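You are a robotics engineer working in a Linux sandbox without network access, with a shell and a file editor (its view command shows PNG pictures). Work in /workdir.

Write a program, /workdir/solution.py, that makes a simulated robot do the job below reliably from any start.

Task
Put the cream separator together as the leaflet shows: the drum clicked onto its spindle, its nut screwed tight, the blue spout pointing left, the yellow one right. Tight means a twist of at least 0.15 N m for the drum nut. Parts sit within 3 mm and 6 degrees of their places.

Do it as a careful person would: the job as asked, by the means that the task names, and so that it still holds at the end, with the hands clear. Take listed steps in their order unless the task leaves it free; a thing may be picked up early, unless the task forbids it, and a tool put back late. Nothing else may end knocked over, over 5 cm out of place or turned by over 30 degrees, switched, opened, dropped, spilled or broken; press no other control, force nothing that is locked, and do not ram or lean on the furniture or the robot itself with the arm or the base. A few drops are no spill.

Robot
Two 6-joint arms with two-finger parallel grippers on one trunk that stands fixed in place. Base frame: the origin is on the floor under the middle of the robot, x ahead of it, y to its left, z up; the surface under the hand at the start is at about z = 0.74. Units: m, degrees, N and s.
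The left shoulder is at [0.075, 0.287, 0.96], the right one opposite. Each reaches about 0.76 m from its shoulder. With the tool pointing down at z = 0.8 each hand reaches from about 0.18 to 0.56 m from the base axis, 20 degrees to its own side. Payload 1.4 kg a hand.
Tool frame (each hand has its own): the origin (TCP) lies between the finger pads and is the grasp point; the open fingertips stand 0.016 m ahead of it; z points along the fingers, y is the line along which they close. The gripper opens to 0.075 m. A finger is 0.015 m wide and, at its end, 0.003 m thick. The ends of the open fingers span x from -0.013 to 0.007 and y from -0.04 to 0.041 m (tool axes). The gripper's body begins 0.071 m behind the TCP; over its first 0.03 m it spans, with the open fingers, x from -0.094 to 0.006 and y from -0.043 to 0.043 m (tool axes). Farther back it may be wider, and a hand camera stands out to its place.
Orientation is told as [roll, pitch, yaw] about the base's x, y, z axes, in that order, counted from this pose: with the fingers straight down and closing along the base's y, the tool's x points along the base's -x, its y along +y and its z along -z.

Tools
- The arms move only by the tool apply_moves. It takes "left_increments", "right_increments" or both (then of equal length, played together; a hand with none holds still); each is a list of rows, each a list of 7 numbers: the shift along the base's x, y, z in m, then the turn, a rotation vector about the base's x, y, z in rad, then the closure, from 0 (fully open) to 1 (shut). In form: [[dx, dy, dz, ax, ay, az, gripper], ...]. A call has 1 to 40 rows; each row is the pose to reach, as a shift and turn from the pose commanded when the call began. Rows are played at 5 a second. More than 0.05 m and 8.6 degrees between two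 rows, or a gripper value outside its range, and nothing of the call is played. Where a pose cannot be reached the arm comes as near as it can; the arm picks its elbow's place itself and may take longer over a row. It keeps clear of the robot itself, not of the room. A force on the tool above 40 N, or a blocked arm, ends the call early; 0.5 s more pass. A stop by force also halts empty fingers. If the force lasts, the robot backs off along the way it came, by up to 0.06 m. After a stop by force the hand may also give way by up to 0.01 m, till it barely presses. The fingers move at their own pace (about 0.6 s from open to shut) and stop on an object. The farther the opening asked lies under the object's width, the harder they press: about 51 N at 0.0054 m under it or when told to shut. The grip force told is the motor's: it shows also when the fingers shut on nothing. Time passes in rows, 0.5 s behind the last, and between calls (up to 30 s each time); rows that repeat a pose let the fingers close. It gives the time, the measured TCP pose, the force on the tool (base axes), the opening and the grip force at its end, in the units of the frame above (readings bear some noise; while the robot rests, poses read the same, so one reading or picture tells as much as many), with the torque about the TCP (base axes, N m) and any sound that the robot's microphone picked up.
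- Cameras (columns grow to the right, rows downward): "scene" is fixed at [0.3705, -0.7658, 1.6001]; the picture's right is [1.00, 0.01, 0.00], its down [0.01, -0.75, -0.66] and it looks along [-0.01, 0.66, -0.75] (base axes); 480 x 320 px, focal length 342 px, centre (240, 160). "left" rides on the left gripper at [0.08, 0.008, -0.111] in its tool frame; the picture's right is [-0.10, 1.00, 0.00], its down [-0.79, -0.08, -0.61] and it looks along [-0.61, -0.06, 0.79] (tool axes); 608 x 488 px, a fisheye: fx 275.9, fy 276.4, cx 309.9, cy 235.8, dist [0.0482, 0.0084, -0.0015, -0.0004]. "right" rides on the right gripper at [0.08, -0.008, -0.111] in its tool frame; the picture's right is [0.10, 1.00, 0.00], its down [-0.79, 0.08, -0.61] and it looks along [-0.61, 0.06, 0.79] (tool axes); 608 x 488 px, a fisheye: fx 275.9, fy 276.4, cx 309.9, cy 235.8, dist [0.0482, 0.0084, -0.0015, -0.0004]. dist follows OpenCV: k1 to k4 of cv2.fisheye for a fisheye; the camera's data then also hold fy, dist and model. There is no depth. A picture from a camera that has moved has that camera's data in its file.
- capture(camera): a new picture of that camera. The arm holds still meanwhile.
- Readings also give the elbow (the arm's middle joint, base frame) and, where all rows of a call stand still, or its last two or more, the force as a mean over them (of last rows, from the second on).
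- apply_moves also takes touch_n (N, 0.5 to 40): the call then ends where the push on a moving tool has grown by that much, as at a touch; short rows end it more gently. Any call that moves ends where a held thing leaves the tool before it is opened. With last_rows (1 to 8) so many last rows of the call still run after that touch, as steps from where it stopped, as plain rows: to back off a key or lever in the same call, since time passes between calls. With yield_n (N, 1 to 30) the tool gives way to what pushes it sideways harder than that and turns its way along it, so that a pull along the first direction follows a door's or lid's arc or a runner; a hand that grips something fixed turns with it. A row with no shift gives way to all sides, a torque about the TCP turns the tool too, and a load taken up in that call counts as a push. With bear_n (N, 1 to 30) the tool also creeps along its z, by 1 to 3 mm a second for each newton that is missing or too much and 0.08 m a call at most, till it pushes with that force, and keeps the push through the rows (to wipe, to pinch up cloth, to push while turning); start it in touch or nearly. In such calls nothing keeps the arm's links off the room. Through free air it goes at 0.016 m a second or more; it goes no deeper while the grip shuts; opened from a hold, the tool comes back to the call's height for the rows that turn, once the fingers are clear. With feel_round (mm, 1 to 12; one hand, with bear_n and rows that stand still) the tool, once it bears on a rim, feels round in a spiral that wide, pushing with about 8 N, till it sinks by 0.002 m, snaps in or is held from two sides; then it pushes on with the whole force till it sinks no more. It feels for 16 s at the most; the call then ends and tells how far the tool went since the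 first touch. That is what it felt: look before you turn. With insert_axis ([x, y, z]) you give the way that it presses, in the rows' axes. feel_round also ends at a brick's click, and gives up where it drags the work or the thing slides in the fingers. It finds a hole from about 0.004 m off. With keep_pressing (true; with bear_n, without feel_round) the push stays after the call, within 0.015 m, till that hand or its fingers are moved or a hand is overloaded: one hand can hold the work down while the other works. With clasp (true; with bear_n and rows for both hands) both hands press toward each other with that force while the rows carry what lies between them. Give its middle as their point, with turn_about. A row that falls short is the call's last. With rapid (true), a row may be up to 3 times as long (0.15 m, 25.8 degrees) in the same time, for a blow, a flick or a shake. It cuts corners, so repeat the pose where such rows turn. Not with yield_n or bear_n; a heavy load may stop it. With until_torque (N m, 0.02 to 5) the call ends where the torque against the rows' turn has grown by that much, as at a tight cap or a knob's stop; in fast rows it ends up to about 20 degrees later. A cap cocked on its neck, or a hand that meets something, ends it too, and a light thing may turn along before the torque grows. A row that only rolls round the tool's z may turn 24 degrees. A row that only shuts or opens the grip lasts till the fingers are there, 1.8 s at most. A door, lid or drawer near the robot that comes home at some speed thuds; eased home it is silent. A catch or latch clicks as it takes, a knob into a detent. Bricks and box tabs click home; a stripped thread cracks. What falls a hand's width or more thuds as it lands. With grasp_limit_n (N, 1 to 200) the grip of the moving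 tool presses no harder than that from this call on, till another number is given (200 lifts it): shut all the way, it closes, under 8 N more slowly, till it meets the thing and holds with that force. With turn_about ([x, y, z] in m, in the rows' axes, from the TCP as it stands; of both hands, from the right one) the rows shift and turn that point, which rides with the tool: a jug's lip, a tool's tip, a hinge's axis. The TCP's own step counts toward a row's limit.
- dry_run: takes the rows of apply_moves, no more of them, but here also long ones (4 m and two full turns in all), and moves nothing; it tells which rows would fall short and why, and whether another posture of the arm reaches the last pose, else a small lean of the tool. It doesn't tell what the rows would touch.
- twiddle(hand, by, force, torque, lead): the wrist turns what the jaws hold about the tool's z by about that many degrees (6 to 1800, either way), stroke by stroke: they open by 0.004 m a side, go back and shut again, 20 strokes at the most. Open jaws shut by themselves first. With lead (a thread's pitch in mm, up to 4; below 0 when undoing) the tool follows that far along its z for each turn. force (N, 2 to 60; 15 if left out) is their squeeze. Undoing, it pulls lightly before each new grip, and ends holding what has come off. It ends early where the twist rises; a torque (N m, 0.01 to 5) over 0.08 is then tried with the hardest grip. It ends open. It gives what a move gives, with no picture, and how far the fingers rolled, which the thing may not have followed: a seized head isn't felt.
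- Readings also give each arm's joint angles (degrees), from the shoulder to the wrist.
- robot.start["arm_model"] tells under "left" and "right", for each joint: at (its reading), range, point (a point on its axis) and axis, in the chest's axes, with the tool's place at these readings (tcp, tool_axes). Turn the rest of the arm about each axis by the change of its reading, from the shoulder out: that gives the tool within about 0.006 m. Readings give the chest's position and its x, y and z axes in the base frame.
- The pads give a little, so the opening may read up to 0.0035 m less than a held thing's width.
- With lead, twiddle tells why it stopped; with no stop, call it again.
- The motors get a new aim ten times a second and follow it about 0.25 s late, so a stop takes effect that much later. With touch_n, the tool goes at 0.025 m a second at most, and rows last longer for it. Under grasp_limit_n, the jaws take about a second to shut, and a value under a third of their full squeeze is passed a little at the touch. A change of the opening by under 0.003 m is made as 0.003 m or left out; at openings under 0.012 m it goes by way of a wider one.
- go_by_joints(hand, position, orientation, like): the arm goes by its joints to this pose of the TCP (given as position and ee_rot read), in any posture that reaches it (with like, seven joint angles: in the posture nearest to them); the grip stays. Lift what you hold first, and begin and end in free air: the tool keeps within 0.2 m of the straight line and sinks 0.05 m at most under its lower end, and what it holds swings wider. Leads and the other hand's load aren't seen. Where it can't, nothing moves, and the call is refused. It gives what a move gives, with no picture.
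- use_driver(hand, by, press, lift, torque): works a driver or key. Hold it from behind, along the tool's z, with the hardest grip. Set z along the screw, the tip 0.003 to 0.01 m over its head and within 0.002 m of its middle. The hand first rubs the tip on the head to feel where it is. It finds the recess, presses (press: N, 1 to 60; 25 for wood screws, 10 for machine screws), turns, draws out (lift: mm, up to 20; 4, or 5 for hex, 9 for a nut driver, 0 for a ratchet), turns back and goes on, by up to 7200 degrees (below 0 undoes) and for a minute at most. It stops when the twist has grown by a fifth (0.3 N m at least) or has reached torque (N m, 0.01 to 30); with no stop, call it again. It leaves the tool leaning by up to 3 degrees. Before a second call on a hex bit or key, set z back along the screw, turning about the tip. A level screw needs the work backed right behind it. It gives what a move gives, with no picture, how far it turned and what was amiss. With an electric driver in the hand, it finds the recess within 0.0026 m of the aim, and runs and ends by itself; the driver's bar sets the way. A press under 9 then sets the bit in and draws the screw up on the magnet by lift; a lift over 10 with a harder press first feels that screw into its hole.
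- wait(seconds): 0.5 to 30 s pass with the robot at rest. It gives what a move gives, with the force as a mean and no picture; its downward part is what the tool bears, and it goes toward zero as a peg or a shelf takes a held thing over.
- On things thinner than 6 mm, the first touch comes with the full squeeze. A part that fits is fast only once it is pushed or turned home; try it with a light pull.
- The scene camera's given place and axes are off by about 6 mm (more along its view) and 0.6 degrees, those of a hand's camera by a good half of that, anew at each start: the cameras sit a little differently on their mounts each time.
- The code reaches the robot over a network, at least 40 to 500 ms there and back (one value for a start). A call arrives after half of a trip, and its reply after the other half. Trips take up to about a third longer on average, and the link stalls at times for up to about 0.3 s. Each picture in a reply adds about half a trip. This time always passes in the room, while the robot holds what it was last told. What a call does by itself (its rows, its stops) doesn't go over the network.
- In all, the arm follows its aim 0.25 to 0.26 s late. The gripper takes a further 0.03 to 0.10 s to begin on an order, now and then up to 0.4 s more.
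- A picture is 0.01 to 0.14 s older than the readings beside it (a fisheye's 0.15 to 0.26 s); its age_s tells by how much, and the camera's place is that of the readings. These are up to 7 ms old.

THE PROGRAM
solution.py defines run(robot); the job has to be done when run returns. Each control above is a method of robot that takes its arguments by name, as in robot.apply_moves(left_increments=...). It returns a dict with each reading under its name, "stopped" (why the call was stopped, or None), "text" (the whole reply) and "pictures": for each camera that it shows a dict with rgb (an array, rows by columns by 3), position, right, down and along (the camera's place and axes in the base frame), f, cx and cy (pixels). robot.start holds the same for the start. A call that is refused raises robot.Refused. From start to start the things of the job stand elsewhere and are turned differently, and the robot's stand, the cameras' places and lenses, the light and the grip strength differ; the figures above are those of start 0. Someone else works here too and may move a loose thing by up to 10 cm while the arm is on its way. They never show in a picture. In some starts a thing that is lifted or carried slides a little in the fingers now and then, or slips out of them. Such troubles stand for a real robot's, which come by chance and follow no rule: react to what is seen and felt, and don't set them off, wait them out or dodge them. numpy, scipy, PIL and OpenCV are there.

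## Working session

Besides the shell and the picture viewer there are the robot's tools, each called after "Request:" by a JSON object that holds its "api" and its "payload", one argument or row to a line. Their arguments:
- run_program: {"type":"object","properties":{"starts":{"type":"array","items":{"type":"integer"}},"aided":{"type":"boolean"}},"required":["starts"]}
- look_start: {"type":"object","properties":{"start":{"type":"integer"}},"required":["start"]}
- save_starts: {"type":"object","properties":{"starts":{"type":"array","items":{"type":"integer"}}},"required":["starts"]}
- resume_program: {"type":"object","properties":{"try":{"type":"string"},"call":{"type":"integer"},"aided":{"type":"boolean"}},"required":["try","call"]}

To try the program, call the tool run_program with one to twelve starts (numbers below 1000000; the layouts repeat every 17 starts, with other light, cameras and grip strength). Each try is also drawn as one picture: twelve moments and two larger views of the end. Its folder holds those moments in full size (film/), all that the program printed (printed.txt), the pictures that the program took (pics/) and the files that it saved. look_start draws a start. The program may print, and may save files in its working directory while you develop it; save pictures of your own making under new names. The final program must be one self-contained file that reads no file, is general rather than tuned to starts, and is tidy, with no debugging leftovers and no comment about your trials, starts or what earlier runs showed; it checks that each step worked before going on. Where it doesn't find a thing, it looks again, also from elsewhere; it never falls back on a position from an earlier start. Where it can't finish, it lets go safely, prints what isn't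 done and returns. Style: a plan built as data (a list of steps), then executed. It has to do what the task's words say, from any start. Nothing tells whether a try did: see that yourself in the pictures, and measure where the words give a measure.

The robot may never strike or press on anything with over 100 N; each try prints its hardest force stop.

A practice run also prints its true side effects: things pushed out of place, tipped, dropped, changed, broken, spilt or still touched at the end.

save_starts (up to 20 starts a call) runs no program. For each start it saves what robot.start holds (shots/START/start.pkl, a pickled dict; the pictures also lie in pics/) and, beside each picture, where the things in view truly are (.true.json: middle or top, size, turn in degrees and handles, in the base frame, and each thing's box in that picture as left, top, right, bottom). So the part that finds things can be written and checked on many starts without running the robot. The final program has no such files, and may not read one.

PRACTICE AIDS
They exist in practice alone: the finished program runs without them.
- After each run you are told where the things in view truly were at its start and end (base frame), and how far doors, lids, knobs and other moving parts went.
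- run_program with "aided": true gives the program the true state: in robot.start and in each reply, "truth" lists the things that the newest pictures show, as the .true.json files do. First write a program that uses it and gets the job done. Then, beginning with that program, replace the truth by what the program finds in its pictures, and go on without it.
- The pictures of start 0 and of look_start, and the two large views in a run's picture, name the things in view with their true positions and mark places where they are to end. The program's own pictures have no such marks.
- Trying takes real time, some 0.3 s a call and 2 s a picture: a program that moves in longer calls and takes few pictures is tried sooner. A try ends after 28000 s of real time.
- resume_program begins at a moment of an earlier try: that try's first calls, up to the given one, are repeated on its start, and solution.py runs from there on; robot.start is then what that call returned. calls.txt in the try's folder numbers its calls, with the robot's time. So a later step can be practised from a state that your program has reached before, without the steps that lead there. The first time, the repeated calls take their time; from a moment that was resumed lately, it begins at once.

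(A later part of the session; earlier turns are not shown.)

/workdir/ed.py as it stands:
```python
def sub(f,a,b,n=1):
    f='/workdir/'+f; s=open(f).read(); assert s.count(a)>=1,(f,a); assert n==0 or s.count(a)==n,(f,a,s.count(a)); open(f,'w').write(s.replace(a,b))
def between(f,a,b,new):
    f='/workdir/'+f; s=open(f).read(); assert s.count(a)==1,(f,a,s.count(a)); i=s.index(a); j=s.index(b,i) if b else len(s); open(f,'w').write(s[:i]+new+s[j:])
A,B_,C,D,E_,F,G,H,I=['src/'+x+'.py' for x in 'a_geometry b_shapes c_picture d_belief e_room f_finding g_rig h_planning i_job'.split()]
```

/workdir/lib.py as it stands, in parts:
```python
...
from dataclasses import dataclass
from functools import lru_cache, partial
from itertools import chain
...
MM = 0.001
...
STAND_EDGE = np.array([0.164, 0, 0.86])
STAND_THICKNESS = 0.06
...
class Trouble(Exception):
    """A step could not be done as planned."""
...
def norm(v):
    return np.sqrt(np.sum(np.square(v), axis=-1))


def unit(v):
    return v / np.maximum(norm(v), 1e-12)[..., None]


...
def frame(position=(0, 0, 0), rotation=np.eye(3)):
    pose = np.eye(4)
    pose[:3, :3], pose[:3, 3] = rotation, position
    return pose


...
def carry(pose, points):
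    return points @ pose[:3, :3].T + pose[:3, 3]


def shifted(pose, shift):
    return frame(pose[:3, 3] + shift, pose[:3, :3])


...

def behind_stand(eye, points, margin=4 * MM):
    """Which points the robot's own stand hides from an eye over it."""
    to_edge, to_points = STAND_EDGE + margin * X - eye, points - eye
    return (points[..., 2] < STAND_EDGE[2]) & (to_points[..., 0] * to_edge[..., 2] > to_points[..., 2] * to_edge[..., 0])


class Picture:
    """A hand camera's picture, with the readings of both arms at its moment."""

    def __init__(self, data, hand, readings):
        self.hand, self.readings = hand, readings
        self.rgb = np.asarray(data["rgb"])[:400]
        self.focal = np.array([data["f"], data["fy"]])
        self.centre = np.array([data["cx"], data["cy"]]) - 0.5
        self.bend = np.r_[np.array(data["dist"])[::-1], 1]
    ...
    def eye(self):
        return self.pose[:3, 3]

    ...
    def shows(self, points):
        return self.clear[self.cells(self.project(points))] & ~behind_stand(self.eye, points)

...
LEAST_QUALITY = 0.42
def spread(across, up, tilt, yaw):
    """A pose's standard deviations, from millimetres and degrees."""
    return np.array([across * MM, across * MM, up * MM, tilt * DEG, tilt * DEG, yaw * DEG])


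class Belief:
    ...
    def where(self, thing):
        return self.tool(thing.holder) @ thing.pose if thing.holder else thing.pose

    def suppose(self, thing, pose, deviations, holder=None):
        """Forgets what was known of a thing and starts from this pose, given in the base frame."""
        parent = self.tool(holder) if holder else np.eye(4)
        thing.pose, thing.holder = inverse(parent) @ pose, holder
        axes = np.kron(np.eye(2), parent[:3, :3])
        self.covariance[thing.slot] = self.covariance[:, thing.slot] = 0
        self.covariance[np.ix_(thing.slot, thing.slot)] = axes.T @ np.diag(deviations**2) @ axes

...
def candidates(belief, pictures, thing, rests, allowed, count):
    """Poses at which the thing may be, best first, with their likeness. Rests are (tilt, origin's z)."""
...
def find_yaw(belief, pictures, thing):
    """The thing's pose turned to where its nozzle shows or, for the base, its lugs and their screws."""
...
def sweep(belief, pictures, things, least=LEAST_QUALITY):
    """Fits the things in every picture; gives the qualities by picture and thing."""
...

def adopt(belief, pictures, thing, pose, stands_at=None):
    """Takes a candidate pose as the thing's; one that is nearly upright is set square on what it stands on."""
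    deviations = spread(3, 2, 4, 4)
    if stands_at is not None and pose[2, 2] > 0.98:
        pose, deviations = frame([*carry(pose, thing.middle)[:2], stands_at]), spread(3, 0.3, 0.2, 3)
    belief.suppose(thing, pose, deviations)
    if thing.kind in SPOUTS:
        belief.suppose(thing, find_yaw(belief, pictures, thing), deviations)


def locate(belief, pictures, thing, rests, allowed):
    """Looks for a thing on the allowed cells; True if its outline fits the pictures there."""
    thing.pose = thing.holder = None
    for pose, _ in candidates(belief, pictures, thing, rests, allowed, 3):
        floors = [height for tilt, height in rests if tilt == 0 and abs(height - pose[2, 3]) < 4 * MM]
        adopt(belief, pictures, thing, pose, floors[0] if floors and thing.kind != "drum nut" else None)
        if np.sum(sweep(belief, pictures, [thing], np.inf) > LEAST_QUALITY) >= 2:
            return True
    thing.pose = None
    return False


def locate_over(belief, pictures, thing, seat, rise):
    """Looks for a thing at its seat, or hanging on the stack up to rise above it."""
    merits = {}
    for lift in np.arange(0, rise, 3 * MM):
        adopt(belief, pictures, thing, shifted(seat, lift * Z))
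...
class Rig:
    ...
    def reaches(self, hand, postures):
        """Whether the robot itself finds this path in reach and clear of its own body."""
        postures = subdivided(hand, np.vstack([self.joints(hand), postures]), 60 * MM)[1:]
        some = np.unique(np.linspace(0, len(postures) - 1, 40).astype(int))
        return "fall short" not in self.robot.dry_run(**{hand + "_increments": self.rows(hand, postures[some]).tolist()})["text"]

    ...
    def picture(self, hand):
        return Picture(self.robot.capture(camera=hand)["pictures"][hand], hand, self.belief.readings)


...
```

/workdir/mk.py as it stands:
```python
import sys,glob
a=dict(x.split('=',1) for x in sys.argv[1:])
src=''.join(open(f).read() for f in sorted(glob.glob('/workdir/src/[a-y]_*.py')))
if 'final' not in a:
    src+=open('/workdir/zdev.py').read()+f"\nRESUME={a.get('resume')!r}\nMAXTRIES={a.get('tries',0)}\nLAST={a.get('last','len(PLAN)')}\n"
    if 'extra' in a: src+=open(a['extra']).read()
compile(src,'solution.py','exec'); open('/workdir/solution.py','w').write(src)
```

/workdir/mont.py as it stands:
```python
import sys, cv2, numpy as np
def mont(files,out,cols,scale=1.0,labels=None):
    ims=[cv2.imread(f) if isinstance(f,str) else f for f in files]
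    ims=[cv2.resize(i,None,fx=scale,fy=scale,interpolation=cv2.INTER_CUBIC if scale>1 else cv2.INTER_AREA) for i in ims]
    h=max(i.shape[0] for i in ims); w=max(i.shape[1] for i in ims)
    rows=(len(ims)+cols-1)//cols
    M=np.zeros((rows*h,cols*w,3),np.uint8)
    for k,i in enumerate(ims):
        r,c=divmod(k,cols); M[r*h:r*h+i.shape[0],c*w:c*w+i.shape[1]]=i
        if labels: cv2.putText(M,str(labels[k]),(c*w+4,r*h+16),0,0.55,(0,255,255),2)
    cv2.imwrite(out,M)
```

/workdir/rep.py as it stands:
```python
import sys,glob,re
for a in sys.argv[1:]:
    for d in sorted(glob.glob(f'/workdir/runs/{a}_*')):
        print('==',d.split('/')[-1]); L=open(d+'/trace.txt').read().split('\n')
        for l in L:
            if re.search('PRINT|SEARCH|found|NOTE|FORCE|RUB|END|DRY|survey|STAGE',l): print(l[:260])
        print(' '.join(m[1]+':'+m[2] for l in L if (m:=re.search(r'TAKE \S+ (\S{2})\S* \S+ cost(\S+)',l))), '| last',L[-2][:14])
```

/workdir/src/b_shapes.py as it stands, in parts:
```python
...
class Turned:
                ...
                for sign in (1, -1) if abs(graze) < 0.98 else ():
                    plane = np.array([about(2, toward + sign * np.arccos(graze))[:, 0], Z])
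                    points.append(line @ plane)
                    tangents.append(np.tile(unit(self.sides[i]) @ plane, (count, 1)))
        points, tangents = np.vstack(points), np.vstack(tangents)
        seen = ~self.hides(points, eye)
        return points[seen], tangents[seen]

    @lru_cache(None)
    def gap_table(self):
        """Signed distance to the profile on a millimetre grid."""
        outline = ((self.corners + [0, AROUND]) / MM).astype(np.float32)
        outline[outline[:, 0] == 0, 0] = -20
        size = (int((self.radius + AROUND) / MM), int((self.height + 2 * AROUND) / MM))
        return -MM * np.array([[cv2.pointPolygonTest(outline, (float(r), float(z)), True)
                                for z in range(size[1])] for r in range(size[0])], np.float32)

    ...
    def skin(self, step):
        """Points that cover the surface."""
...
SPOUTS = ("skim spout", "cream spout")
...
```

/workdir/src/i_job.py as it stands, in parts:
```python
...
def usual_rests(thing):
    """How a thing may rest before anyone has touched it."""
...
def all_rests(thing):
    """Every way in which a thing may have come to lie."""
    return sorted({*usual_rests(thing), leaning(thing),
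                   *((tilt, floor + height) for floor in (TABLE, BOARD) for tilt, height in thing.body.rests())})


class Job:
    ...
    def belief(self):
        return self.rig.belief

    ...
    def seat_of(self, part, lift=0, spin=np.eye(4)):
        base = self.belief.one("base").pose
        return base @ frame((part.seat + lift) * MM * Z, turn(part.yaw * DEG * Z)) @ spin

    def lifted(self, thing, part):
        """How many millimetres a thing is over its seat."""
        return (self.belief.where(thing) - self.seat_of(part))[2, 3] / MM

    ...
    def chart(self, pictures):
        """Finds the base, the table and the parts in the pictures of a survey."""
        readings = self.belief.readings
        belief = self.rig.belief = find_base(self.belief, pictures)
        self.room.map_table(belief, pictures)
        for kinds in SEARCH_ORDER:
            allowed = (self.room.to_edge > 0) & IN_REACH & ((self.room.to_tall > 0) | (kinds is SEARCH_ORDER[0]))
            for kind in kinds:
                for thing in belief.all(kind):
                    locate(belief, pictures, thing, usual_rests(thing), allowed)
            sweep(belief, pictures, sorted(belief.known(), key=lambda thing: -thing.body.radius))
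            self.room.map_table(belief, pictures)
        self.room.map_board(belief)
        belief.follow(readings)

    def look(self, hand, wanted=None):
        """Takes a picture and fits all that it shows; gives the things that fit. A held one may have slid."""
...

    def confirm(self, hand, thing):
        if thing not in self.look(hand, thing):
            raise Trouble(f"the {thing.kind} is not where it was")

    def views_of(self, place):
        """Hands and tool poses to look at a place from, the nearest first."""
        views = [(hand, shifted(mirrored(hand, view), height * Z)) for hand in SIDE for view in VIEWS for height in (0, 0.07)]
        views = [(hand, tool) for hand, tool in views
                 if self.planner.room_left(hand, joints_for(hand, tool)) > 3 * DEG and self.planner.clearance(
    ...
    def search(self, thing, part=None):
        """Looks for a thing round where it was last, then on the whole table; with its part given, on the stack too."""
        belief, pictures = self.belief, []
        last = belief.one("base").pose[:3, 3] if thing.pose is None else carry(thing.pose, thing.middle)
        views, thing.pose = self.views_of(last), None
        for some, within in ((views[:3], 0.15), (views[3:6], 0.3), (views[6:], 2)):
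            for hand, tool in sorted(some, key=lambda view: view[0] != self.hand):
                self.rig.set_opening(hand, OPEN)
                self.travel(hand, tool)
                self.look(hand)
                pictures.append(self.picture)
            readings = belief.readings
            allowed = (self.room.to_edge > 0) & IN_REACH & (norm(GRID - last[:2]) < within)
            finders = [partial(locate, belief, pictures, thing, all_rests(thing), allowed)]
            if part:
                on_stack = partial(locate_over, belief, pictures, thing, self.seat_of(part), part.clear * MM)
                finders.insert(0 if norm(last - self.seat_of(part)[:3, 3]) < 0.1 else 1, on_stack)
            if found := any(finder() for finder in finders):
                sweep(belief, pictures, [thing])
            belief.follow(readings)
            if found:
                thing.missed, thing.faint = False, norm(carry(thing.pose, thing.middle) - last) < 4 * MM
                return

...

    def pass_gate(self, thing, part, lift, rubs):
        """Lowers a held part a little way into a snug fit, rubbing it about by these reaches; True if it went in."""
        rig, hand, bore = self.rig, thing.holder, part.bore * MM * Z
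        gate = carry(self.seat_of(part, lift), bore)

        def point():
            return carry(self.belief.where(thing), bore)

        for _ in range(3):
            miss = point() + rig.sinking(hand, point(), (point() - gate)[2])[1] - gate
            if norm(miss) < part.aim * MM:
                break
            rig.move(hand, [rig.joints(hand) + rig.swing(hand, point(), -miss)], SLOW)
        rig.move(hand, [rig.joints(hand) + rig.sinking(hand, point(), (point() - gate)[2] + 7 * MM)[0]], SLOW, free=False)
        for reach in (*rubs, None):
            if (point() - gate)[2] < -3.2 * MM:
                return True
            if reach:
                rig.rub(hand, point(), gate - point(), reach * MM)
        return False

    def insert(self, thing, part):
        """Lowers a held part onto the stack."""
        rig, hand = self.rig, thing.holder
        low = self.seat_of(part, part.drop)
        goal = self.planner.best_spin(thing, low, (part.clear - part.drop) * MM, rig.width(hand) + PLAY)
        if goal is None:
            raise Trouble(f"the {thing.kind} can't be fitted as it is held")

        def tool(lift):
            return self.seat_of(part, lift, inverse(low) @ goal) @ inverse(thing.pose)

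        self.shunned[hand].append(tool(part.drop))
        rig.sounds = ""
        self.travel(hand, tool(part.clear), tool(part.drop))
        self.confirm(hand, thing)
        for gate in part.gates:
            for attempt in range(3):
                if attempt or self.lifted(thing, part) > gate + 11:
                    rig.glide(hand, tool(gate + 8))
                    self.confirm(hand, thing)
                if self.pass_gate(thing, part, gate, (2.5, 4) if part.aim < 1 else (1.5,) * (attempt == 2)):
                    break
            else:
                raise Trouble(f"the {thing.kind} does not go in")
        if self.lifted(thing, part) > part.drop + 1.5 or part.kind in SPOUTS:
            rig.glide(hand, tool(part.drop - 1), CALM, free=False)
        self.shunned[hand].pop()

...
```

```bash
cd /workdir && export OMP_NUM_THREADS=1 OPENBLAS_NUM_THREADS=1 && cat > e2.py <<'EOF'
from ed import *
between(C,'def behind_stand(','class Picture:','''def behind_stand(eye, points, margin=4 * MM):
    """Which points the robot's own stand hides from an eye: the rays to them cross its top or its underside."""
    rays = points - eye
    shares = (STAND_EDGE[2] - np.array([0, STAND_THICKNESS]) - eye[..., 2:]) / (rays[..., 2:] + 1e-12)
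    return np.any((shares > 0) & (shares < 0.99) & (eye[..., :1] + shares * rays[..., :1] < STAND_EDGE[0] + margin), axis=-1)


''')
# aim offsets
sub(I,'''    def pass_gate(self, thing, part, lift, rubs):
        """Lowers a held part a little way into a snug fit, rubbing it about by these reaches; True if it went in."""
        rig, hand, bore = self.rig, thing.holder, part.bore * MM * Z
        gate = carry(self.seat_of(part, lift), bore)
''','''    def pass_gate(self, thing, part, lift, beyond, rubs):
        """Lowers a held part a little way into a snug fit; True if it went in.

        It aims so many millimetres beyond the fit, along the camera's view, which tells distance worst.
        On a rim, it rubs the part about by these reaches.
        """
        rig, hand, bore = self.rig, thing.holder, part.bore * MM * Z
        gate = carry(self.seat_of(part, lift), bore)
        gate += beyond * MM * unit((gate - self.picture.eye) * [1, 1, 0])
''')
sub(I,'''            for attempt in range(3):
                if attempt or self.lifted(thing, part) > gate + 11:
''','''            for attempt, beyond in enumerate((0, 1.5, -1.5, 0)):
                if attempt or self.lifted(thing, part) > gate + 11:
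''')
sub(I,"if self.pass_gate(thing, part, gate, (2.5, 4) if part.aim < 1 else (1.5,) * (attempt == 2)):","if self.pass_gate(thing, part, gate, beyond, (2.5, 4) if part.aim < 1 else (1.5,) * (attempt == 3)):")
# hidden things
sub(I,'''    def confirm(self, hand, thing):
        if thing not in self.look(hand, thing):
            raise Trouble(f"the {thing.kind} is not where it was")
''','''    def confirm(self, hand, thing):
        """Checks that a thing is where it should be. If the stand hides it, a look from elsewhere has to do."""
        if thing not in self.look(hand, thing):
            hidden = behind_stand(self.picture.eye, carry(self.belief.where(thing), thing.body.skin(8 * MM))).mean() > 0.3
            if not (hidden and (thing.faint or thing.holder)):
                raise Trouble(f"the {thing.kind} is not where it was")
            thing.missed = False
''')
between(I,'            finders = [partial(','                sweep(belief, pictures, [thing])','''            thing.pose = None
            guesses = [(weight * merit, guess) for weight, rests in ((1.3, usual_rests(thing)), (1, all_rests(thing)))
                       for merit, guess in guesses_on_table(belief, pictures, thing, rests, allowed)]
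            if part:
                guesses += [(1.3 * merit, guess) for merit, guess in guesses_over(belief, pictures, thing, self.seat_of(part), part.clear * MM)]
            if guesses:
                belief.suppose(thing, *max(guesses, key=lambda pair: pair[0])[1])
''')
sub(I,'''            if found:
                thing.missed, thing.faint''','''            if guesses:
                thing.missed, thing.faint''')
sub(I,"            thing.pose = None\n            guesses = [","            guesses = [")
sub(I,'''                    locate(belief, pictures, thing, usual_rests(thing), allowed)
''','''                    if found := next(guesses_on_table(belief, pictures, thing, usual_rests(thing), allowed), None):
                        belief.suppose(thing, *found[1])
''')
between(F,'def adopt(',None,'''def weigh(belief, pictures, thing, pose, deviations):
    """How well a guess fits the pictures, and the guess with a nozzle turned to where it shows. Two must show it."""
    belief.suppose(thing, pose, deviations)
    if thing.kind in SPOUTS:
        belief.suppose(thing, pose := find_yaw(belief, pictures, thing), deviations)
    qualities = sweep(belief, pictures, [thing], np.inf)
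    thing.pose = None
    if np.sum(qualities > LEAST_QUALITY) >= 2:
        yield np.nansum(qualities), (pose, deviations)


def guesses_on_table(belief, pictures, thing, rests, allowed):
    """Where the thing may be on the allowed cells, the likeliest first. What is nearly upright is set square."""
    for pose, _ in candidates(belief, pictures, thing, rests, allowed, 3):
        floors = [height for tilt, height in rests if tilt == 0 and abs(height - pose[2, 3]) < 4 * MM]
        if floors and pose[2, 2] > 0.98 and thing.kind != "drum nut":
            yield from weigh(belief, pictures, thing, frame([*carry(pose, thing.middle)[:2], floors[0]]), spread(3, 0.3, 0.2, 3))
        else:
            yield from weigh(belief, pictures, thing, pose, spread(3, 2, 4, 4))


def guesses_over(belief, pictures, thing, seat, rise):
    """Where the thing may be at its seat, or hanging on the stack up to rise above it."""
    for lift in np.arange(0, rise, 3 * MM):
        yield from weigh(belief, pictures, thing, shifted(seat, lift * Z), spread(2, 1, 5, 3) if lift else spread(0.7, 0.7, 1, 3))
''')
sub(A,"lru_cache, partial","lru_cache")
EOF
python3 e2.py; sed -n '/def search/,/def doubted/p' src/i_job.py; cat t27.py t26.py; grep -n -A22 "def rests" src/b_shapes.py
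```

```text
    def search(self, thing, part=None):
        """Looks for a thing round where it was last, then on the whole table; with its part given, on the stack too."""
        belief, pictures = self.belief, []
        last = belief.one("base").pose[:3, 3] if thing.pose is None else carry(thing.pose, thing.middle)
        views, thing.pose = self.views_of(last), None
        for some, within in ((views[:3], 0.15), (views[3:6], 0.3), (views[6:], 2)):
            for hand, tool in sorted(some, key=lambda view: view[0] != self.hand):
                self.rig.set_opening(hand, OPEN)
                self.travel(hand, tool)
                self.look(hand)
                pictures.append(self.picture)
            readings = belief.readings
            allowed = (self.room.to_edge > 0) & IN_REACH & (norm(GRID - last[:2]) < within)
            guesses = [(weight * merit, guess) for weight, rests in ((1.3, usual_rests(thing)), (1, all_rests(thing)))
                       for merit, guess in guesses_on_table(belief, pictures, thing, rests, allowed)]
            if part:
                guesses += [(1.3 * merit, guess) for merit, guess in guesses_over(belief, pictures, thing, self.seat_of(part), part.clear * MM)]
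            if guesses:
                belief.suppose(thing, *max(guesses, key=lambda pair: pair[0])[1])
                sweep(belief, pictures, [thing])
            belief.follow(readings)
            if guesses:
                thing.missed, thing.faint = False, norm(carry(thing.pose, thing.middle) - last) < 4 * MM
                return

    def doubted(self):
from dev import *
from t26 import audit
class R0:
    Refused=KeyError
def rechart(d):
    job=state(d+'/state00.pkl'); S=pickle.load(open(f'runs/{d}/survey.pkl','rb'))
    P=[Picture(x,h,{k:Reading(**v) for k,v in r.items()}) for x,h,r in S]
    rd=job.belief.readings; job.rig.belief=Belief(KINDS); job.rig.belief.follow(rd); job.room=Room(); t=time.time(); job.chart(P); print(f'{time.time()-t:.0f}s',end=' '); return job,P
if __name__=='__main__':
  for a in sys.argv[1:]:
    for d in sorted(glob.glob(f'runs/{a}')):
        job,P=rechart(d[5:]); audit(job,int(d.split('start')[1]))
from dev import *
from scipy.optimize import linear_sum_assignment
def audit(job,s):
    B=job.belief; T=truth(s); E=[]
    for k in dict.fromkeys(KINDS[1:]):
        ts=[t for t in T if t['name']==k]; bs=[b for b in B.all(k) if b.pose is not None]
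        if len(bs)<len(ts): print('MISSING',k)
        if not bs: continue
        tp=np.array([np.array(t['centre'])-(0.039*turn(t['yaw']*DEG*Z)[:,0] if 'spout' in k else 0) for t in ts]); bp=np.array([carry(b.pose,b.middle) for b in bs])
        for i,j in zip(*linear_sum_assignment(norm(tp[:,None]-bp))):
            E.append((k,tp[i],bp[j],angle_between(bs[j].pose[:3,2],Z)/DEG-ts[i]['tilt'],wrap(heading(bs[j].pose[:,0])-ts[i]['yaw']*DEG)/DEG if 'spout' in k else 0))
    tp=np.array([e[1] for e in E]); bp=np.array([e[2] for e in E]); ok=np.array([e[0]!='drum bottom' for e in E])
    c=tp[ok].mean(0); d=(bp-tp)[ok]; th=np.sum(np.cross(tp[ok]-c,d)[:,2])/np.sum((tp[ok]-c)[:,:2]**2); res=bp-tp-d.mean(0)-th*np.cross(Z,tp-c)
    b=B.one('base').pose
    print(s,'base',b[:2,3]*1000,f'yaw{heading(b[:,0])/DEG:.1f} frame',d.mean(0)*1000,f'{th/DEG:.1f}',[(e[0],(r*1000).round().tolist(),round(e[3]),round(e[4])) for e,r in zip(E,res) if norm(r)>(4 if e[0]!='drum bottom' else 14)*MM or abs(e[3])>5 or abs(e[4])>3])
if __name__=='__main__':
  for a in sys.argv[1:]:
    for d in sorted(glob.glob(f'runs/{a}_*')): audit(state(d[5:]+'/state00.pkl'),int(d.split('start')[1]))
99:    def rests(self):
100-        """Each way to lie on a flat top, as the axis's tilt and the origin's height."""
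101-        both = np.vstack([self.corners, self.corners * [-1, 1]])
102-        hull = cv2.convexHull(both.astype(np.float32))[:, 0].astype(float)
103-        found = [(0.0, 0.0)]
104-        for a, b in zip(hull, np.roll(hull, -1, 0)):
105-            down = unit(b - a)[::-1] * [1, -1]
106-            share = (np.array([0, 0.35 * self.height]) - a) @ (b - a) / ((b - a) @ (b - a))
107-            if down[0] > -1e-6 and down[1] > -0.99 and norm(b - a) > 10 * MM and 0 < share < 1:
108-                found.append((np.arccos(-down[1]), down @ a))
109-        return found
110-
111-    @lru_cache(None)
112-    def skin(self, step):
113-        """Points that cover the surface."""
114-        rings = []
115-        for corner, side, length in zip(self.corners, self.sides, self.lengths):
116-            for share in np.arange(0, 1, min(1, step / length)):
117-                r, z = corner + share * side
118-                count = max(1, int(2 * np.pi * r / step))
119-                rings.append(about(2, np.arange(count) * 2 * np.pi / count) @ [r, 0, z])
120-        return np.vstack(rings)
121-
```

```bash
cd /workdir && export OMP_NUM_THREADS=1 OPENBLAS_NUM_THREADS=1 && python3 - <<'EOF'
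from ed import *
sub(I,'''            if part:
                guesses += [(1.3 * merit, guess) for merit, guess in guesses_over(belief, pictures, thing, self.seat_of(part), part.clear * MM)]
''','''            if part and norm((last - self.seat_of(part)[:3, 3])[:2]) < within - 0.08:
                guesses += guesses_over(belief, pictures, thing, self.seat_of(part), part.clear * MM)
''')
EOF
(python3 t27.py 044_start19 044_start21 > o1.txt 2>&1 & python3 t27.py 044_start27 040_start3 > o2.txt 2>&1; wait); cat o1.txt o2.txt; python3 mk.py resume=044_start21/state19.pkl; grep "CHECKPOINT 19" runs/044_start*/trace.txt
```

```text
24s 19 base [353.96  32.82] yaw0.0 frame [-0.51  2.46  0.18] 0.2 []
27s 21 base [404.69  30.79] yaw-0.1 frame [-0.04  0.54  0.14] 0.1 []
25s 27 base [354.29  27.27] yaw-0.0 frame [-0.63 -3.08  0.14] 0.1 []
25s 3 base [404.79  32.28] yaw-0.2 frame [-0.03  1.89  0.13] 0.1 []
runs/044_start19/trace.txt:[479 1135] CHECKPOINT 19 call 479
runs/044_start21/trace.txt:[535 1127] CHECKPOINT 19 call 535
runs/044_start27/trace.txt:[500 1105] CHECKPOINT 19 call 500
```

Request:
{"api": "resume_program", "payload": {
  "try": "044_start21",
  "call": 535,
  "aided": true
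}}

```text
start 21: the program ran to its end; ended at 1371 s after 123 calls; force stops 0; side effects: none; picture: runs/045_start21/film.png
truly, at the start (base frame, m): cone disc middle [0.28, -0.207, 0.771], turned -87.0 degrees; cone disc middle [0.284, -0.295, 0.771], turned -87.0 degrees; cone disc middle [0.288, -0.383, 0.771], turned -87.0 degrees; cone disc middle [0.368, -0.203, 0.771], turned -87.0 degrees; cone disc middle [0.372, -0.291, 0.771], turned -87.0 degrees; cone disc middle [0.376, -0.379, 0.771], turned -87.0 degrees; top disc middle [0.456, -0.199, 0.777], turned -87.0 degrees; drum hood middle [0.307, 0.133, 0.769], turned -143.0 degrees; skim spout middle [0.277, 0.325, 0.765], turned 88.0 degrees; cream spout middle [0.451, 0.234, 0.765], turned -100.0 degrees; float chamber middle [0.439, 0.422, 0.758], turned 80.0 degrees; milk float middle [0.515, 0.061, 0.748], turned 149.0 degrees; milk tank middle [0.68, 0.254, 0.79], turned 67.0 degrees; tank stopper middle [0.464, -0.375, 0.813], turned -87.0 degrees; drum bottom middle [0.291, 0.038, 0.762], turned 91.0 degrees; drum nut middle [0.448, -0.092, 0.746], turned -177.0 degrees
truly, at the end (base frame, m): skim spout middle [0.405, 0.069, 0.852], turned 90.0 degrees; cream spout middle [0.404, -0.009, 0.896], turned -90.0 degrees; float chamber middle [0.404, 0.03, 0.933], turned 31.0 degrees; milk tank middle [0.404, 0.03, 0.995], turned 22.0 degrees; tank stopper middle [0.404, 0.03, 1.015], turned -27.0 degrees; drying board middle [0.372, -0.291, 0.762], turned -87.0 degrees
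milk float: the milk float is not where it was
```

```bash
cd /workdir && python3 rep.py 045 | cut -c1-200; python3 mk.py resume=044_start19/state19.pkl
```

```text
== 045_start21
[541 1141] PRINT milk float: the milk float is not where it was
[542 1144] SEARCH milk float
[556 1174]   found [163.7 -46.    0.1] tilt[-0. -0.] yaw-0
[658 1371] END [('skim', 90.0, 0, 0.827), ('crea', -90.0, 0, 0.871), ('cham', 31.0, 0, 0.915), ('tank', 22.0, 0, 0.945), ('stop', -27.0, 1, 0.953)]
fl:2.1 fl:0.7 ta:1.1 st:0.5 sp:0.6 sp:0.7 | last [658 1371] END
```

Request:
{"api": "resume_program", "payload": {
  "try": "044_start19",
  "call": 479,
  "aided": true
}}

```text
start 19: the program ran to its end; ended at 1395 s after 121 calls; force stops 0; side effects: none; picture: runs/046_start19/film.png
truly, at the start (base frame, m): cone disc middle [0.23, -0.248, 0.771], turned -78.0 degrees; cone disc middle [0.249, -0.334, 0.771], turned -78.0 degrees; cone disc middle [0.268, -0.42, 0.771], turned -78.0 degrees; cone disc middle [0.316, -0.229, 0.771], turned -78.0 degrees; cone disc middle [0.335, -0.315, 0.771], turned -78.0 degrees; cone disc middle [0.354, -0.401, 0.771], turned -78.0 degrees; top disc middle [0.402, -0.21, 0.777], turned -78.0 degrees; drum hood middle [0.455, -0.019, 0.769], turned -156.0 degrees; skim spout middle [0.234, 0.207, 0.765], turned 89.0 degrees; cream spout middle [0.397, 0.27, 0.765], turned 92.0 degrees; float chamber middle [0.41, 0.458, 0.758], turned 168.0 degrees; milk float middle [0.191, -0.004, 0.748], turned -85.0 degrees; milk tank middle [0.625, 0.27, 0.79], turned 131.0 degrees; tank stopper middle [0.44, -0.382, 0.813], turned -78.0 degrees; drum bottom middle [0.215, -0.091, 0.784], turned -90.0 degrees; drum nut middle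 [0.488, -0.128, 0.746], turned -175.0 degrees
truly, at the end (base frame, m): skim spout middle [0.356, 0.069, 0.852], turned 90.0 degrees; cream spout middle [0.356, -0.008, 0.896], turned -90.0 degrees; float chamber middle [0.355, 0.032, 0.933], turned 110.0 degrees; milk tank middle [0.355, 0.031, 0.995], turned 64.0 degrees; tank stopper middle [0.355, 0.031, 1.015], turned -17.0 degrees; drying board middle [0.335, -0.315, 0.762], turned -78.0 degrees
milk float: the milk float is not where it was
```

```bash
cd /workdir && python3 mk.py
```

```text
(no output)
```

Request:
{"api": "run_program", "payload": {
  "starts": [25,26,24,29,30,31],
  "aided": true
}}

```text
start 25: the program ran to its end; ended at 1337 s after 667 calls; force stops 0; side effects: none; picture: runs/047_start25/film.png
truly, at the start (base frame, m): cone disc middle [0.397, -0.216, 0.771], turned -85.0 degrees; cone disc middle [0.405, -0.304, 0.771], turned -85.0 degrees; cone disc middle [0.414, -0.392, 0.771], turned -85.0 degrees; cone disc middle [0.485, -0.208, 0.771], turned -85.0 degrees; cone disc middle [0.493, -0.296, 0.771], turned -85.0 degrees; cone disc middle [0.501, -0.383, 0.771], turned -85.0 degrees; top disc middle [0.572, -0.2, 0.777], turned -85.0 degrees; drum hood middle [0.394, 0.039, 0.769], turned 41.0 degrees; skim spout middle [0.384, 0.247, 0.765], turned 86.0 degrees; cream spout middle [0.526, 0.143, 0.765], turned -91.0 degrees; float chamber middle [0.486, 0.47, 0.758], turned -17.0 degrees; milk float middle [0.406, -0.065, 0.748], turned 93.0 degrees; milk tank middle [0.708, 0.257, 0.79], turned -91.0 degrees; tank stopper middle [0.589, -0.375, 0.813], turned -85.0 degrees; drum bottom middle [0.649, -0.057, 0.762], turned -19.0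 degrees; drum nut middle [0.676, -0.255, 0.746], turned 36.0 degrees
truly, at the end (base frame, m): skim spout middle [0.505, 0.017, 0.852], turned 91.0 degrees; cream spout middle [0.506, -0.059, 0.896], turned -89.0 degrees; float chamber middle [0.504, -0.02, 0.933], turned -86.0 degrees; milk tank middle [0.504, -0.02, 0.995], turned -119.0 degrees; tank stopper middle [0.504, -0.021, 1.015], turned -45.0 degrees; drying board middle [0.493, -0.296, 0.762], turned -85.0 degrees
skim spout: the fingers did not close on the skim spout

start 26: the program ran to its end; ended at 1555 s after 640 calls; force stops 0; side effects: none; picture: runs/047_start26/film.png
truly, at the start (base frame, m): cone disc middle [0.232, -0.249, 0.771], turned -91.0 degrees; cone disc middle [0.23, -0.337, 0.771], turned -91.0 degrees; cone disc middle [0.229, -0.425, 0.771], turned -91.0 degrees; cone disc middle [0.32, -0.25, 0.771], turned -91.0 degrees; cone disc middle [0.318, -0.338, 0.771], turned -91.0 degrees; cone disc middle [0.317, -0.426, 0.771], turned -91.0 degrees; top disc middle [0.408, -0.251, 0.777], turned -91.0 degrees; drum hood middle [0.232, 0.106, 0.769], turned -84.0 degrees; skim spout middle [0.214, 0.256, 0.765], turned 87.0 degrees; cream spout middle [0.39, 0.235, 0.765], turned 74.0 degrees; float chamber middle [0.345, 0.485, 0.758], turned -22.0 degrees; milk float middle [0.218, -0.013, 0.748], turned -11.0 degrees; milk tank middle [0.6, 0.298, 0.79], turned 23.0 degrees; tank stopper middle [0.405, -0.427, 0.813], turned -91.0 degrees; drum bottom middle [0.295, -0.143, 0.762], turned -155.0 degrees; drum nut middle [0.496, -0.214, 0.746], turned 154.0 degrees
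truly, at the end (base frame, m): skim spout middle [0.355, 0.019, 0.852], turned 90.0 degrees; cream spout middle [0.355, -0.059, 0.896], turned -90.0 degrees; float chamber middle [0.355, -0.02, 0.933], turned -83.0 degrees; milk tank middle [0.355, -0.019, 0.995], turned -29.0 degrees; tank stopper middle [0.357, -0.018, 1.015], turned -31.0 degrees; drying board middle [0.318, -0.338, 0.762], turned -91.0 degrees

start 24: the program ran to its end; ended at 1707 s after 787 calls; force stops 0; side effects: none; picture: runs/047_start24/film.png
truly, at the start (base frame, m): cone disc middle [0.213, -0.161, 0.771], turned -92.0 degrees; cone disc middle [0.21, -0.248, 0.771], turned -92.0 degrees; cone disc middle [0.207, -0.336, 0.771], turned -92.0 degrees; cone disc middle [0.301, -0.164, 0.771], turned -92.0 degrees; cone disc middle [0.298, -0.252, 0.771], turned -92.0 degrees; cone disc middle [0.295, -0.34, 0.771], turned -92.0 degrees; top disc middle [0.389, -0.167, 0.777], turned -92.0 degrees; drum hood middle [0.44, -0.052, 0.769], turned -151.0 degrees; skim spout middle [0.236, 0.412, 0.765], turned 93.0 degrees; cream spout middle [0.383, 0.293, 0.765], turned 100.0 degrees; float chamber middle [0.466, 0.478, 0.758], turned -86.0 degrees; milk float middle [0.231, 0.145, 0.748], turned 93.0 degrees; milk tank middle [0.604, 0.292, 0.79], turned -68.0 degrees; tank stopper middle [0.383, -0.343, 0.813], turned -92.0 degrees; drum bottom middle [0.32, -0.02, 0.762], turned -39.0 degrees; drum nut middle [0.495, -0.182, 0.746], turned -153.0 degrees
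truly, at the end (base frame, m): skim spout middle [0.356, 0.117, 0.852], turned 90.0 degrees; cream spout middle [0.357, 0.039, 0.896], turned -90.0 degrees; float chamber middle [0.355, 0.078, 0.933], turned -150.0 degrees; milk tank middle [0.354, 0.078, 0.995], turned -107.0 degrees; drying board middle [0.298, -0.252, 0.762], turned -92.0 degrees
milk float: the milk float does not go in
milk float: the milk float does not go in
milk float: the milk float does not go in
milk float: the milk float does not go in
milk float: the milk float does not go in
milk float: the milk float does not go in

start 29: the program ran to its end; ended at 680 s after 334 calls; force stops 1, the hardest at 44 N; side effects: none; picture: runs/047_start29/film.png
truly, at the start (base frame, m): cone disc middle [0.206, -0.158, 0.771], turned -92.0 degrees; cone disc middle [0.203, -0.246, 0.771], turned -92.0 degrees; cone disc middle [0.2, -0.334, 0.771], turned -92.0 degrees; cone disc middle [0.294, -0.161, 0.771], turned -92.0 degrees; cone disc middle [0.291, -0.249, 0.771], turned -92.0 degrees; cone disc middle [0.288, -0.337, 0.771], turned -92.0 degrees; top disc middle [0.382, -0.164, 0.777], turned -92.0 degrees; drum hood middle [0.576, 0.139, 0.769], turned 73.0 degrees; skim spout middle [0.238, 0.39, 0.765], turned 97.0 degrees; cream spout middle [0.418, 0.237, 0.765], turned 86.0 degrees; float chamber middle [0.314, 0.601, 0.758], turned -83.0 degrees; milk float middle [0.422, -0.007, 0.748], turned 75.0 degrees; milk tank middle [0.624, 0.337, 0.79], turned 49.0 degrees; tank stopper middle [0.376, -0.34, 0.813], turned -92.0 degrees; drum bottom middle [0.236, 0.104, 0.762], turned 123.0 degrees; drum nut middle [0.427, -0.347, 0.753], turned 88.0 degrees
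truly, at the end (base frame, m): drum hood middle [0.354, 0.08, 0.874], turned 43.0 degrees; skim spout middle [0.238, 0.39, 0.765], turned 97.0 degrees; cream spout middle [0.418, 0.237, 0.765], turned 86.0 degrees; float chamber middle [0.314, 0.601, 0.758], turned -83.0 degrees; milk float middle [0.422, -0.007, 0.748], turned 75.0 degrees; milk tank middle [0.624, 0.337, 0.79], turned 49.0 degrees; tank stopper middle [0.366, -0.343, 0.813], turned -90.0 degrees; drum bottom middle [0.355, 0.08, 0.873], turned 40.0 degrees; drum nut middle [0.422, -0.346, 0.746], turned 90.0 degrees; drying board middle [0.283, -0.251, 0.762], turned -93.0 degrees
cone disc: the right arm was stopped: stopped in row 1 (right hand): the force on the tool passed its limit at 44 N (the readings are from after the stop); the commanded pose is now the measured one
top disc: something nearby has moved
top disc: something nearby has moved
drum nut: the drum nut can't be gripped where it is
drum nut: the drum nut can't be gripped where it is
drum nut: the drum nut can't be gripped where it is
drum nut: the drum nut can't be gripped where it is
drum nut: the drum nut can't be gripped where it is
drum nut: the drum nut can't be gripped where it is
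drum nut: the drum nut can't be gripped where it is
drum nut: the drum nut can't be gripped where it is
TROUBLE the drum nut failed 8 times

start 30: the program ran to its end; ended at 1325 s after 654 calls; force stops 0; side effects: none; picture: runs/047_start30/film.png
truly, at the start (base frame, m): cone disc middle [0.331, -0.146, 0.771], turned -76.0 degrees; cone disc middle [0.352, -0.231, 0.771], turned -76.0 degrees; cone disc middle [0.373, -0.317, 0.771], turned -76.0 degrees; cone disc middle [0.416, -0.125, 0.771], turned -76.0 degrees; cone disc middle [0.437, -0.21, 0.771], turned -76.0 degrees; cone disc middle [0.459, -0.295, 0.771], turned -76.0 degrees; top disc middle [0.501, -0.103, 0.777], turned -76.0 degrees; drum hood middle [0.313, 0.237, 0.769], turned -139.0 degrees; skim spout middle [0.297, 0.425, 0.765], turned 73.0 degrees; cream spout middle [0.49, 0.374, 0.765], turned 96.0 degrees; float chamber middle [0.689, 0.376, 0.758], turned 30.0 degrees; milk float middle [0.276, 0.134, 0.748], turned -118.0 degrees; milk tank middle [0.687, 0.166, 0.79], turned -103.0 degrees; tank stopper middle [0.544, -0.274, 0.813], turned -76.0 degrees; drum bottom middle [0.26, 0.027, 0.784], turned -115.0 degrees; drum nut middle [0.42, 0.04, 0.751], turned -43.0 degrees
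truly, at the end (base frame, m): skim spout middle [0.405, 0.168, 0.852], turned 89.0 degrees; cream spout middle [0.406, 0.091, 0.896], turned -90.0 degrees; float chamber middle [0.406, 0.129, 0.933], turned 10.0 degrees; milk float middle [0.276, 0.134, 0.748], turned -118.0 degrees; milk tank middle [0.687, 0.166, 0.79], turned -103.0 degrees; tank stopper middle [0.544, -0.274, 0.813], turned -76.0 degrees
skim spout: the fingers did not close on the skim spout
skim spout: the fingers did not close on the skim spout
milk float: the milk float can't be gripped where it is
milk float: the milk float can't be gripped where it is
milk float: the milk float can't be gripped where it is
milk float: the milk float can't be gripped where it is
milk float: the milk float can't be gripped where it is
milk float: the milk float can't be gripped where it is
milk float: the milk float can't be gripped where it is
milk float: the milk float can't be gripped where it is
TROUBLE the milk float failed 8 times

start 31: the program ran to its end; ended at 1359 s after 650 calls; force stops 0; side effects: none; picture: runs/047_start31/film.png
truly, at the start (base frame, m): cone disc middle [0.243, -0.219, 0.771], turned -88.0 degrees; cone disc middle [0.246, -0.307, 0.771], turned -88.0 degrees; cone disc middle [0.25, -0.395, 0.771], turned -88.0 degrees; cone disc middle [0.331, -0.215, 0.771], turned -88.0 degrees; cone disc middle [0.334, -0.303, 0.771], turned -88.0 degrees; cone disc middle [0.337, -0.391, 0.771], turned -88.0 degrees; top disc middle [0.419, -0.212, 0.777], turned -88.0 degrees; drum hood middle [0.237, 0.137, 0.769], turned -78.0 degrees; skim spout middle [0.231, 0.306, 0.765], turned 86.0 degrees; cream spout middle [0.403, 0.2, 0.765], turned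 -95.0 degrees; float chamber middle [0.386, 0.435, 0.758], turned -64.0 degrees; milk float middle [0.505, 0.027, 0.748], turned -93.0 degrees; milk tank middle [0.611, 0.303, 0.79], turned -37.0 degrees; tank stopper middle [0.425, -0.388, 0.813], turned -88.0 degrees; drum bottom middle [0.234, -0.11, 0.762], turned 169.0 degrees; drum nut middle [0.44, -0.118, 0.746], turned 96.0 degrees
truly, at the end (base frame, m): skim spout middle [0.354, 0.069, 0.852], turned 90.0 degrees; cream spout middle [0.356, -0.009, 0.896], turned -89.0 degrees; float chamber middle [0.355, 0.03, 0.933], turned -125.0 degrees; milk tank middle [0.355, 0.03, 0.995], turned -77.0 degrees; tank stopper middle [0.355, 0.031, 1.015], turned -27.0 degrees; drying board middle [0.334, -0.303, 0.762], turned -88.0 degrees
drum nut: the drum nut does not go in
```

```bash
cd /workdir; python3 rep.py 047 | cut -c1-190 | grep -v "can't be gripped" | grep -v "^\[.*END"
```

```text
== 047_start24
[41 98] survey [354.7  80.6 739.9] []
[79 212] NOTE heard: snap
[183 423]   RUB [ -1.6   0.3 135.6] tilt[2.3 2.2] yaw-21
[525 1192]   RUB [ -0.8  -0.5 187.9] tilt[ 1.5 -1.4] yaw50
[525 1192] PRINT milk float: the milk float does not go in
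[549 1239]   RUB [  1.6   2.3 188.6] tilt[ 1.  -1.1] yaw80
[549 1239] PRINT milk float: the milk float does not go in
[592 1322]   RUB [ -0.5  -0.9 188.2] tilt[ 1.4 -0.8] yaw20
[592 1322] PRINT milk float: the milk float does not go in
[615 1369]   RUB [  2.1   3.1 187.9] tilt[ 0.5 -1.7] yaw110
[615 1369] PRINT milk float: the milk float does not go in
[656 1450]   RUB [ -0.7  -0.9 188.6] tilt[ 1.4 -0.4] yaw-0
[656 1450] PRINT milk float: the milk float does not go in
[678 1494]   RUB [  0.   -0.6 188. ] tilt[ 1.6 -1.1] yaw40
[678 1494] PRINT milk float: the milk float does not go in
bo:3.8 bo:0.3 di:1.0 di:1.1 di:1.1 di:0.3 di:0.4 di:0.4 di:0.2 ho:0.0 nu:0.3 sp:0.4 sp:0.6 sp:0.2 sp:0.1 ch:0.6 fl:1.2 fl:0.5 fl:0.9 fl:1.5 ta:0.8 st:0.6 sp:0.5 sp:0.5 | last [787 1707] END
== 047_start25
[41 91] survey [504.9 -20.6 739.9] []
[41 91] TAKE drum bottom right cost4.9 w56 tilt150 h-7 [613.3 -85.3 784.6] [17.  62.6 59.5 23.1 72.8 -8.1] STAGE
[93 221] NOTE heard: snap
[301 577]   RUB [ -2.9  -0.7 112.6] tilt[1.6 0.6] yaw-20
[325 622]   RUB [  1.   -1.5 176.4] tilt[0.6 0.6] yaw30
[326 631]   RUB [  1.4  -0.4 176. ] tilt[0.6 0.3] yaw30
[470 975] PRINT skim spout: the fingers did not close on the skim spout
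[472 979] SEARCH skim spout
[484 1000]   found [-121.   223.6    0.4] tilt[ 0.1 -0. ] yaw90
bo:4.9 bo:2.3 bo:1.4 di:0.4 di:0.5 di:0.5 di:0.4 di:0.3 di:0.4 di:0.4 ho:0.2 nu:0.9 sp:0.5 sp:0.6 sp:0.5 sp:0.2 sp:0.4 ch:1.0 fl:0.7 ta:1.5 st:0.8 sp:0.6 sp:0.6 | last [667 1337] END
== 047_start26
[41 103] survey [354.6 -23.9 739.9] []
[41 103] TAKE drum bottom right cost5.0 w56 tilt-90 h2 [ 328.3 -133.6  785.8] [ 26.7  17.  135.7   4.4  80.8   1.9] STAGE
[83 232]   RUB [ 0.3 -0.2 93.3] tilt[ 0.9 -0. ] yaw-100
[101 277] NOTE heard: snap
[332 771]   RUB [ -0.1  -0.3 173.9] tilt[0.6 1.2] yaw40
[333 779]   RUB [  0.3  -0.7 173.9] tilt[0.6 1.2] yaw40
[340 798]   RUB [  1.9   1.3 177.2] tilt[-0.3 -0.3] yaw40
[341 806]   RUB [  1.8   1.6 177.3] tilt[-0.1 -0.4] yaw40
[347 824]   RUB [ -0.7  -1.3 177.5] tilt[1.1 0. ] yaw40
[348 832]   RUB [  0.   -0.5 173.4] tilt[1.4 0.2] yaw40
[425 1089] TAKE milk float right cost4.8 w56 tilt-30 h20 [218.  -20.  760.7] [ 39.5  30.1 141.5  -2.   61.2 112.3] STAGE
bo:5.0 bo:2.8 bo:0.3 di:0.8 di:0.9 di:0.4 di:0.7 di:0.2 di:0.2 di:0.2 ho:0.6 nu:0.3 fl:4.8 sp:1.0 sp:0.5 sp:0.1 sp:0.1 ch:0.6 fl:0.9 ta:0.8 st:0.5 sp:0.7 sp:0.6 | last [640 1554] END
== 047_start29
[41 92] survey [354.5  78.  739.9] []
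[61 168]   RUB [ 0.2  0.1 91.9] tilt[-0.1  0.3] yaw130
[75 195] NOTE heard: snap
[209 441] NOTE the right forearm leant on something, up to 6 N
[211 443] NOTE the right forearm leant on something, up to 17 N
[212 446] NOTE the right forearm leant on something, up to 20 N
[213 448] NOTE the right forearm leant on something, up to 22 N
[214 449] NOTE the right forearm leant on something, up to 22 N | stopped in row 1 (right hand): the force on the tool passed its limit at 44 N (the readings are from after the stop); the co
[215 450] PRINT cone disc: the right arm was stopped: stopped in row 1 (right hand): the force on the tool passed its limit at 44 N (the readings are from after the stop); the commanded pose
[250 513] PRINT top disc: something nearby has moved
[250 513] SEARCH drum nut
[262 531]   found [  70.8 -429.6    3.8] tilt[-24.9   7.5] yaw2
[266 541] PRINT top disc: something nearby has moved
[266 541] SEARCH drum nut
[278 558]   found [  71.1 -429.6    3.5] tilt[-24.5   7.1] yaw2
[331 656] PRINT TROUBLE the drum nut failed 8 times
bo:3.9 bo:0.3 di:0.3 di:1.2 di:1.2 di:0.4 di:0.4 di:1.0 di:1.2 di:0.2 di:0.3 di:0.3 ho:0.1 | last [334 680] END 
== 047_start30
[41 92] SEARCH milk float
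[119 255]   found [349.7 511.3   6. ] tilt[29.2  3.2] yaw-2
[119 255] survey [404.8 131.5 739.9] []
[142 302] NOTE heard: snap
[220 445]   RUB [ -1.   -0.9 138.4] tilt[1.8 2.4] yaw80
[333 650]   RUB [ -0.6  -0.5 137.3] tilt[1.7 2.1] yaw30
[528 1092] PRINT skim spout: the fingers did not close on the skim spout
[530 1096] SEARCH skim spout
[542 1114]   found [-119.4  254.     0.6] tilt[-0.  -0.1] yaw75
[550 1130] PRINT skim spout: the fingers did not close on the skim spout
[552 1134] SEARCH skim spout
[564 1152]   found [-120.7  249.6    0.5] tilt[-0.  -0.1] yaw76
[651 1309] PRINT TROUBLE the milk float failed 8 times
bo:0.5 di:0.4 di:0.7 di:0.9 di:0.6 di:0.4 di:0.4 di:0.5 ho:0.0 nu:1.6 sp:0.2 sp:0.2 sp:0.4 sp:0.6 sp:0.2 sp:0.1 ch:1.3 | last [654 1324] END
== 047_start31
[41 90] survey [354.4  27.2 739.9] []
[41 90] TAKE drum bottom right cost4.9 w56 tilt-100 h0 [ 271.5 -109.4  786.7] [ 41.2  17.8 131.5  20.5  97.2  35. ] STAGE
[97 234] NOTE heard: snap
[124 290]   RUB [ -0.4  -0.3 136.1] tilt[2.5 2.3] yaw-9
[201 435]   RUB [ -0.8  -0.3 138.2] tilt[2.1 1.8] yaw110
[331 673]   RUB [ -0.2  -0.9 174. ] tilt[1.1 0.8] yaw30
[332 681]   RUB [ -0.2  -1.  174. ] tilt[1.1 0.8] yaw31
[339 698]   RUB [  2.4   2.  178. ] tilt[-0.4 -0.4] yaw30
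[340 706]   RUB [  1.6   2.8 177.9] tilt[-0.3 -0.6] yaw30
[347 723]   RUB [ -0.5  -2.  177.6] tilt[0.9 0.7] yaw30
[348 731]   RUB [ -0.2  -1.  173.9] tilt[1.2 0.7] yaw30
[355 748]   RUB [ -0.6  -0.5 173.9] tilt[0.5 0.4] yaw30
[356 757]   RUB [ -0.7  -0.5 173.8] tilt[0.5 0.4] yaw30
[356 757] PRINT drum nut: the drum nut does not go in
bo:4.9 bo:2.6 bo:0.3 di:0.8 di:0.3 di:0.8 di:0.5 di:0.2 di:0.2 di:0.2 ho:0.4 nu:0.3 nu:0.2 sp:0.6 sp:0.2 sp:0.2 sp:0.1 ch:0.6 fl:0.5 ta:0.8 st:0.5 sp:0.6 sp:0.7 | last [650 1359] END
```

```bash
cd /workdir && awk '/CHECKPOINT 6 /,/CHECKPOINT 7 /' runs/047_start29/trace.txt | cut -c1-210 | head -24; python3 sh.py 047_start29 208 210 full; grep -n "^21[0-5]\|^20[5-9]" runs/047_start29/calls.txt | cut -c1-200
```

```text
[204 427] CHECKPOINT 6 call 204
[204 427] TAKE cone disc right cost1.0 w56 tilt-20 h9 [ 202.3 -336.9  771.3] [ -9.   26.4 135.8  37.8  93.   -7. ] 
[208 438] look r base.78 disc.72 | disc [-154.7 -414.7   22.2] tilt[0.2 0.3] yaw-2
[209 441] NOTE the right forearm leant on something, up to 6 N
[210 441] look r base.75 disc.76 | disc [-154.8 -414.6   22.2] tilt[0.2 0.3] yaw-2
[211 443] NOTE the right forearm leant on something, up to 17 N
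[212 446] NOTE the right forearm leant on something, up to 20 N
[213 448] NOTE the right forearm leant on something, up to 22 N
[214 449] NOTE the right forearm leant on something, up to 22 N | stopped in row 1 (right hand): the force on the tool passed its limit at 44 N (the readings are from after the stop); the commanded pose is now 
[215 450] PRINT cone disc: the right arm was stopped: stopped in row 1 (right hand): the force on the tool passed its limit at 44 N (the readings are from after the stop); the commanded pose is now the measured
[217 454] TAKE cone disc right cost1.2 w56 tilt-20 h9 [ 202.  -336.1  771.3] [ -0.9  25.  138.2  35.9  96.9 -18.4] 
[221 461] look r base.88 disc.77 | disc [-167.7 -414.    23.6] tilt[ 0.5 -0.3] yaw-2
[223 464] look r disc.68 | disc [-167.7 -414.2   23.5] tilt[ 0.1 -0.4] yaw-2
[227 472]   grip 0->54.6 58.3N
[229 474] look r disc.83 | disc [-167.4 -414.5   57.5] tilt[-0.8 -0.4] yaw-2
[231 481]   move 35.0 err [ 0.5 -0.5 -2.2] [  0.7  -0.7 185. ] tilt[-0.1  0.1] yaw-80 F [-1.9 -0.7 -1.2]
[232 481] look r base.68 disc.71 | disc [ -0.   -0.4 184.7] tilt[-0.1 -0.2] yaw-80
[233 484]   move 12.0 err [-1.6 -0.7 -1.2] [ -1.5  -0.9 167.8] tilt[0.5 0.3] yaw-80 F [-3.1 -2.5 -1.7]
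[234 484] look r base.70 disc.63 | disc [ -1.1  -1.2 167.8] tilt[0.4 0.3] yaw-80
[235 486]   move 4.0 err [-1.5 -0.8  0.1] [ -1.2  -0.4 168.3] tilt[0.3 0.1] yaw-80 F [ 1.   0.2 -1.1]
[236 488]   move 4.0 err [-1.5 -0.8  0.1] [ -1.   -0.5 168.2] tilt[0.3 0.2] yaw-80 F [-0.4 -0.9 -0.5]
[237 489]   move 4.0 err [-1.2 -0.8 -0. ] [ -0.8  -0.6 168.1] tilt[0.2 0.3] yaw-80 F [0.9 0.2 0.1]
[238 491]   move 4.0 err [-0.1 -0.2  0. ] [ -2.   -1.9 153.9] tilt[1.6 1.4] yaw-80 F [-1.1 -1.5 -0.9]
[239 493]   move 4.0 err [-0.7  0.3  0.3] [ -0.6   0.8 154.6] tilt[1.1 0.7] yaw-80 F [ 2.8  1.9 -0.3]
205:205 431.0 s apply_moves
206:206 431.4 s dry_run
207:207 437.5 s apply_moves
208:208 437.6 s capture
209:209 440.6 s apply_moves
210:210 440.7 s capture
211:211 443.0 s apply_moves
212:212 445.6 s apply_moves
213:213 448.2 s apply_moves
214:214 449.3 s apply_moves
215:215 450.1 s go_by_joints
```

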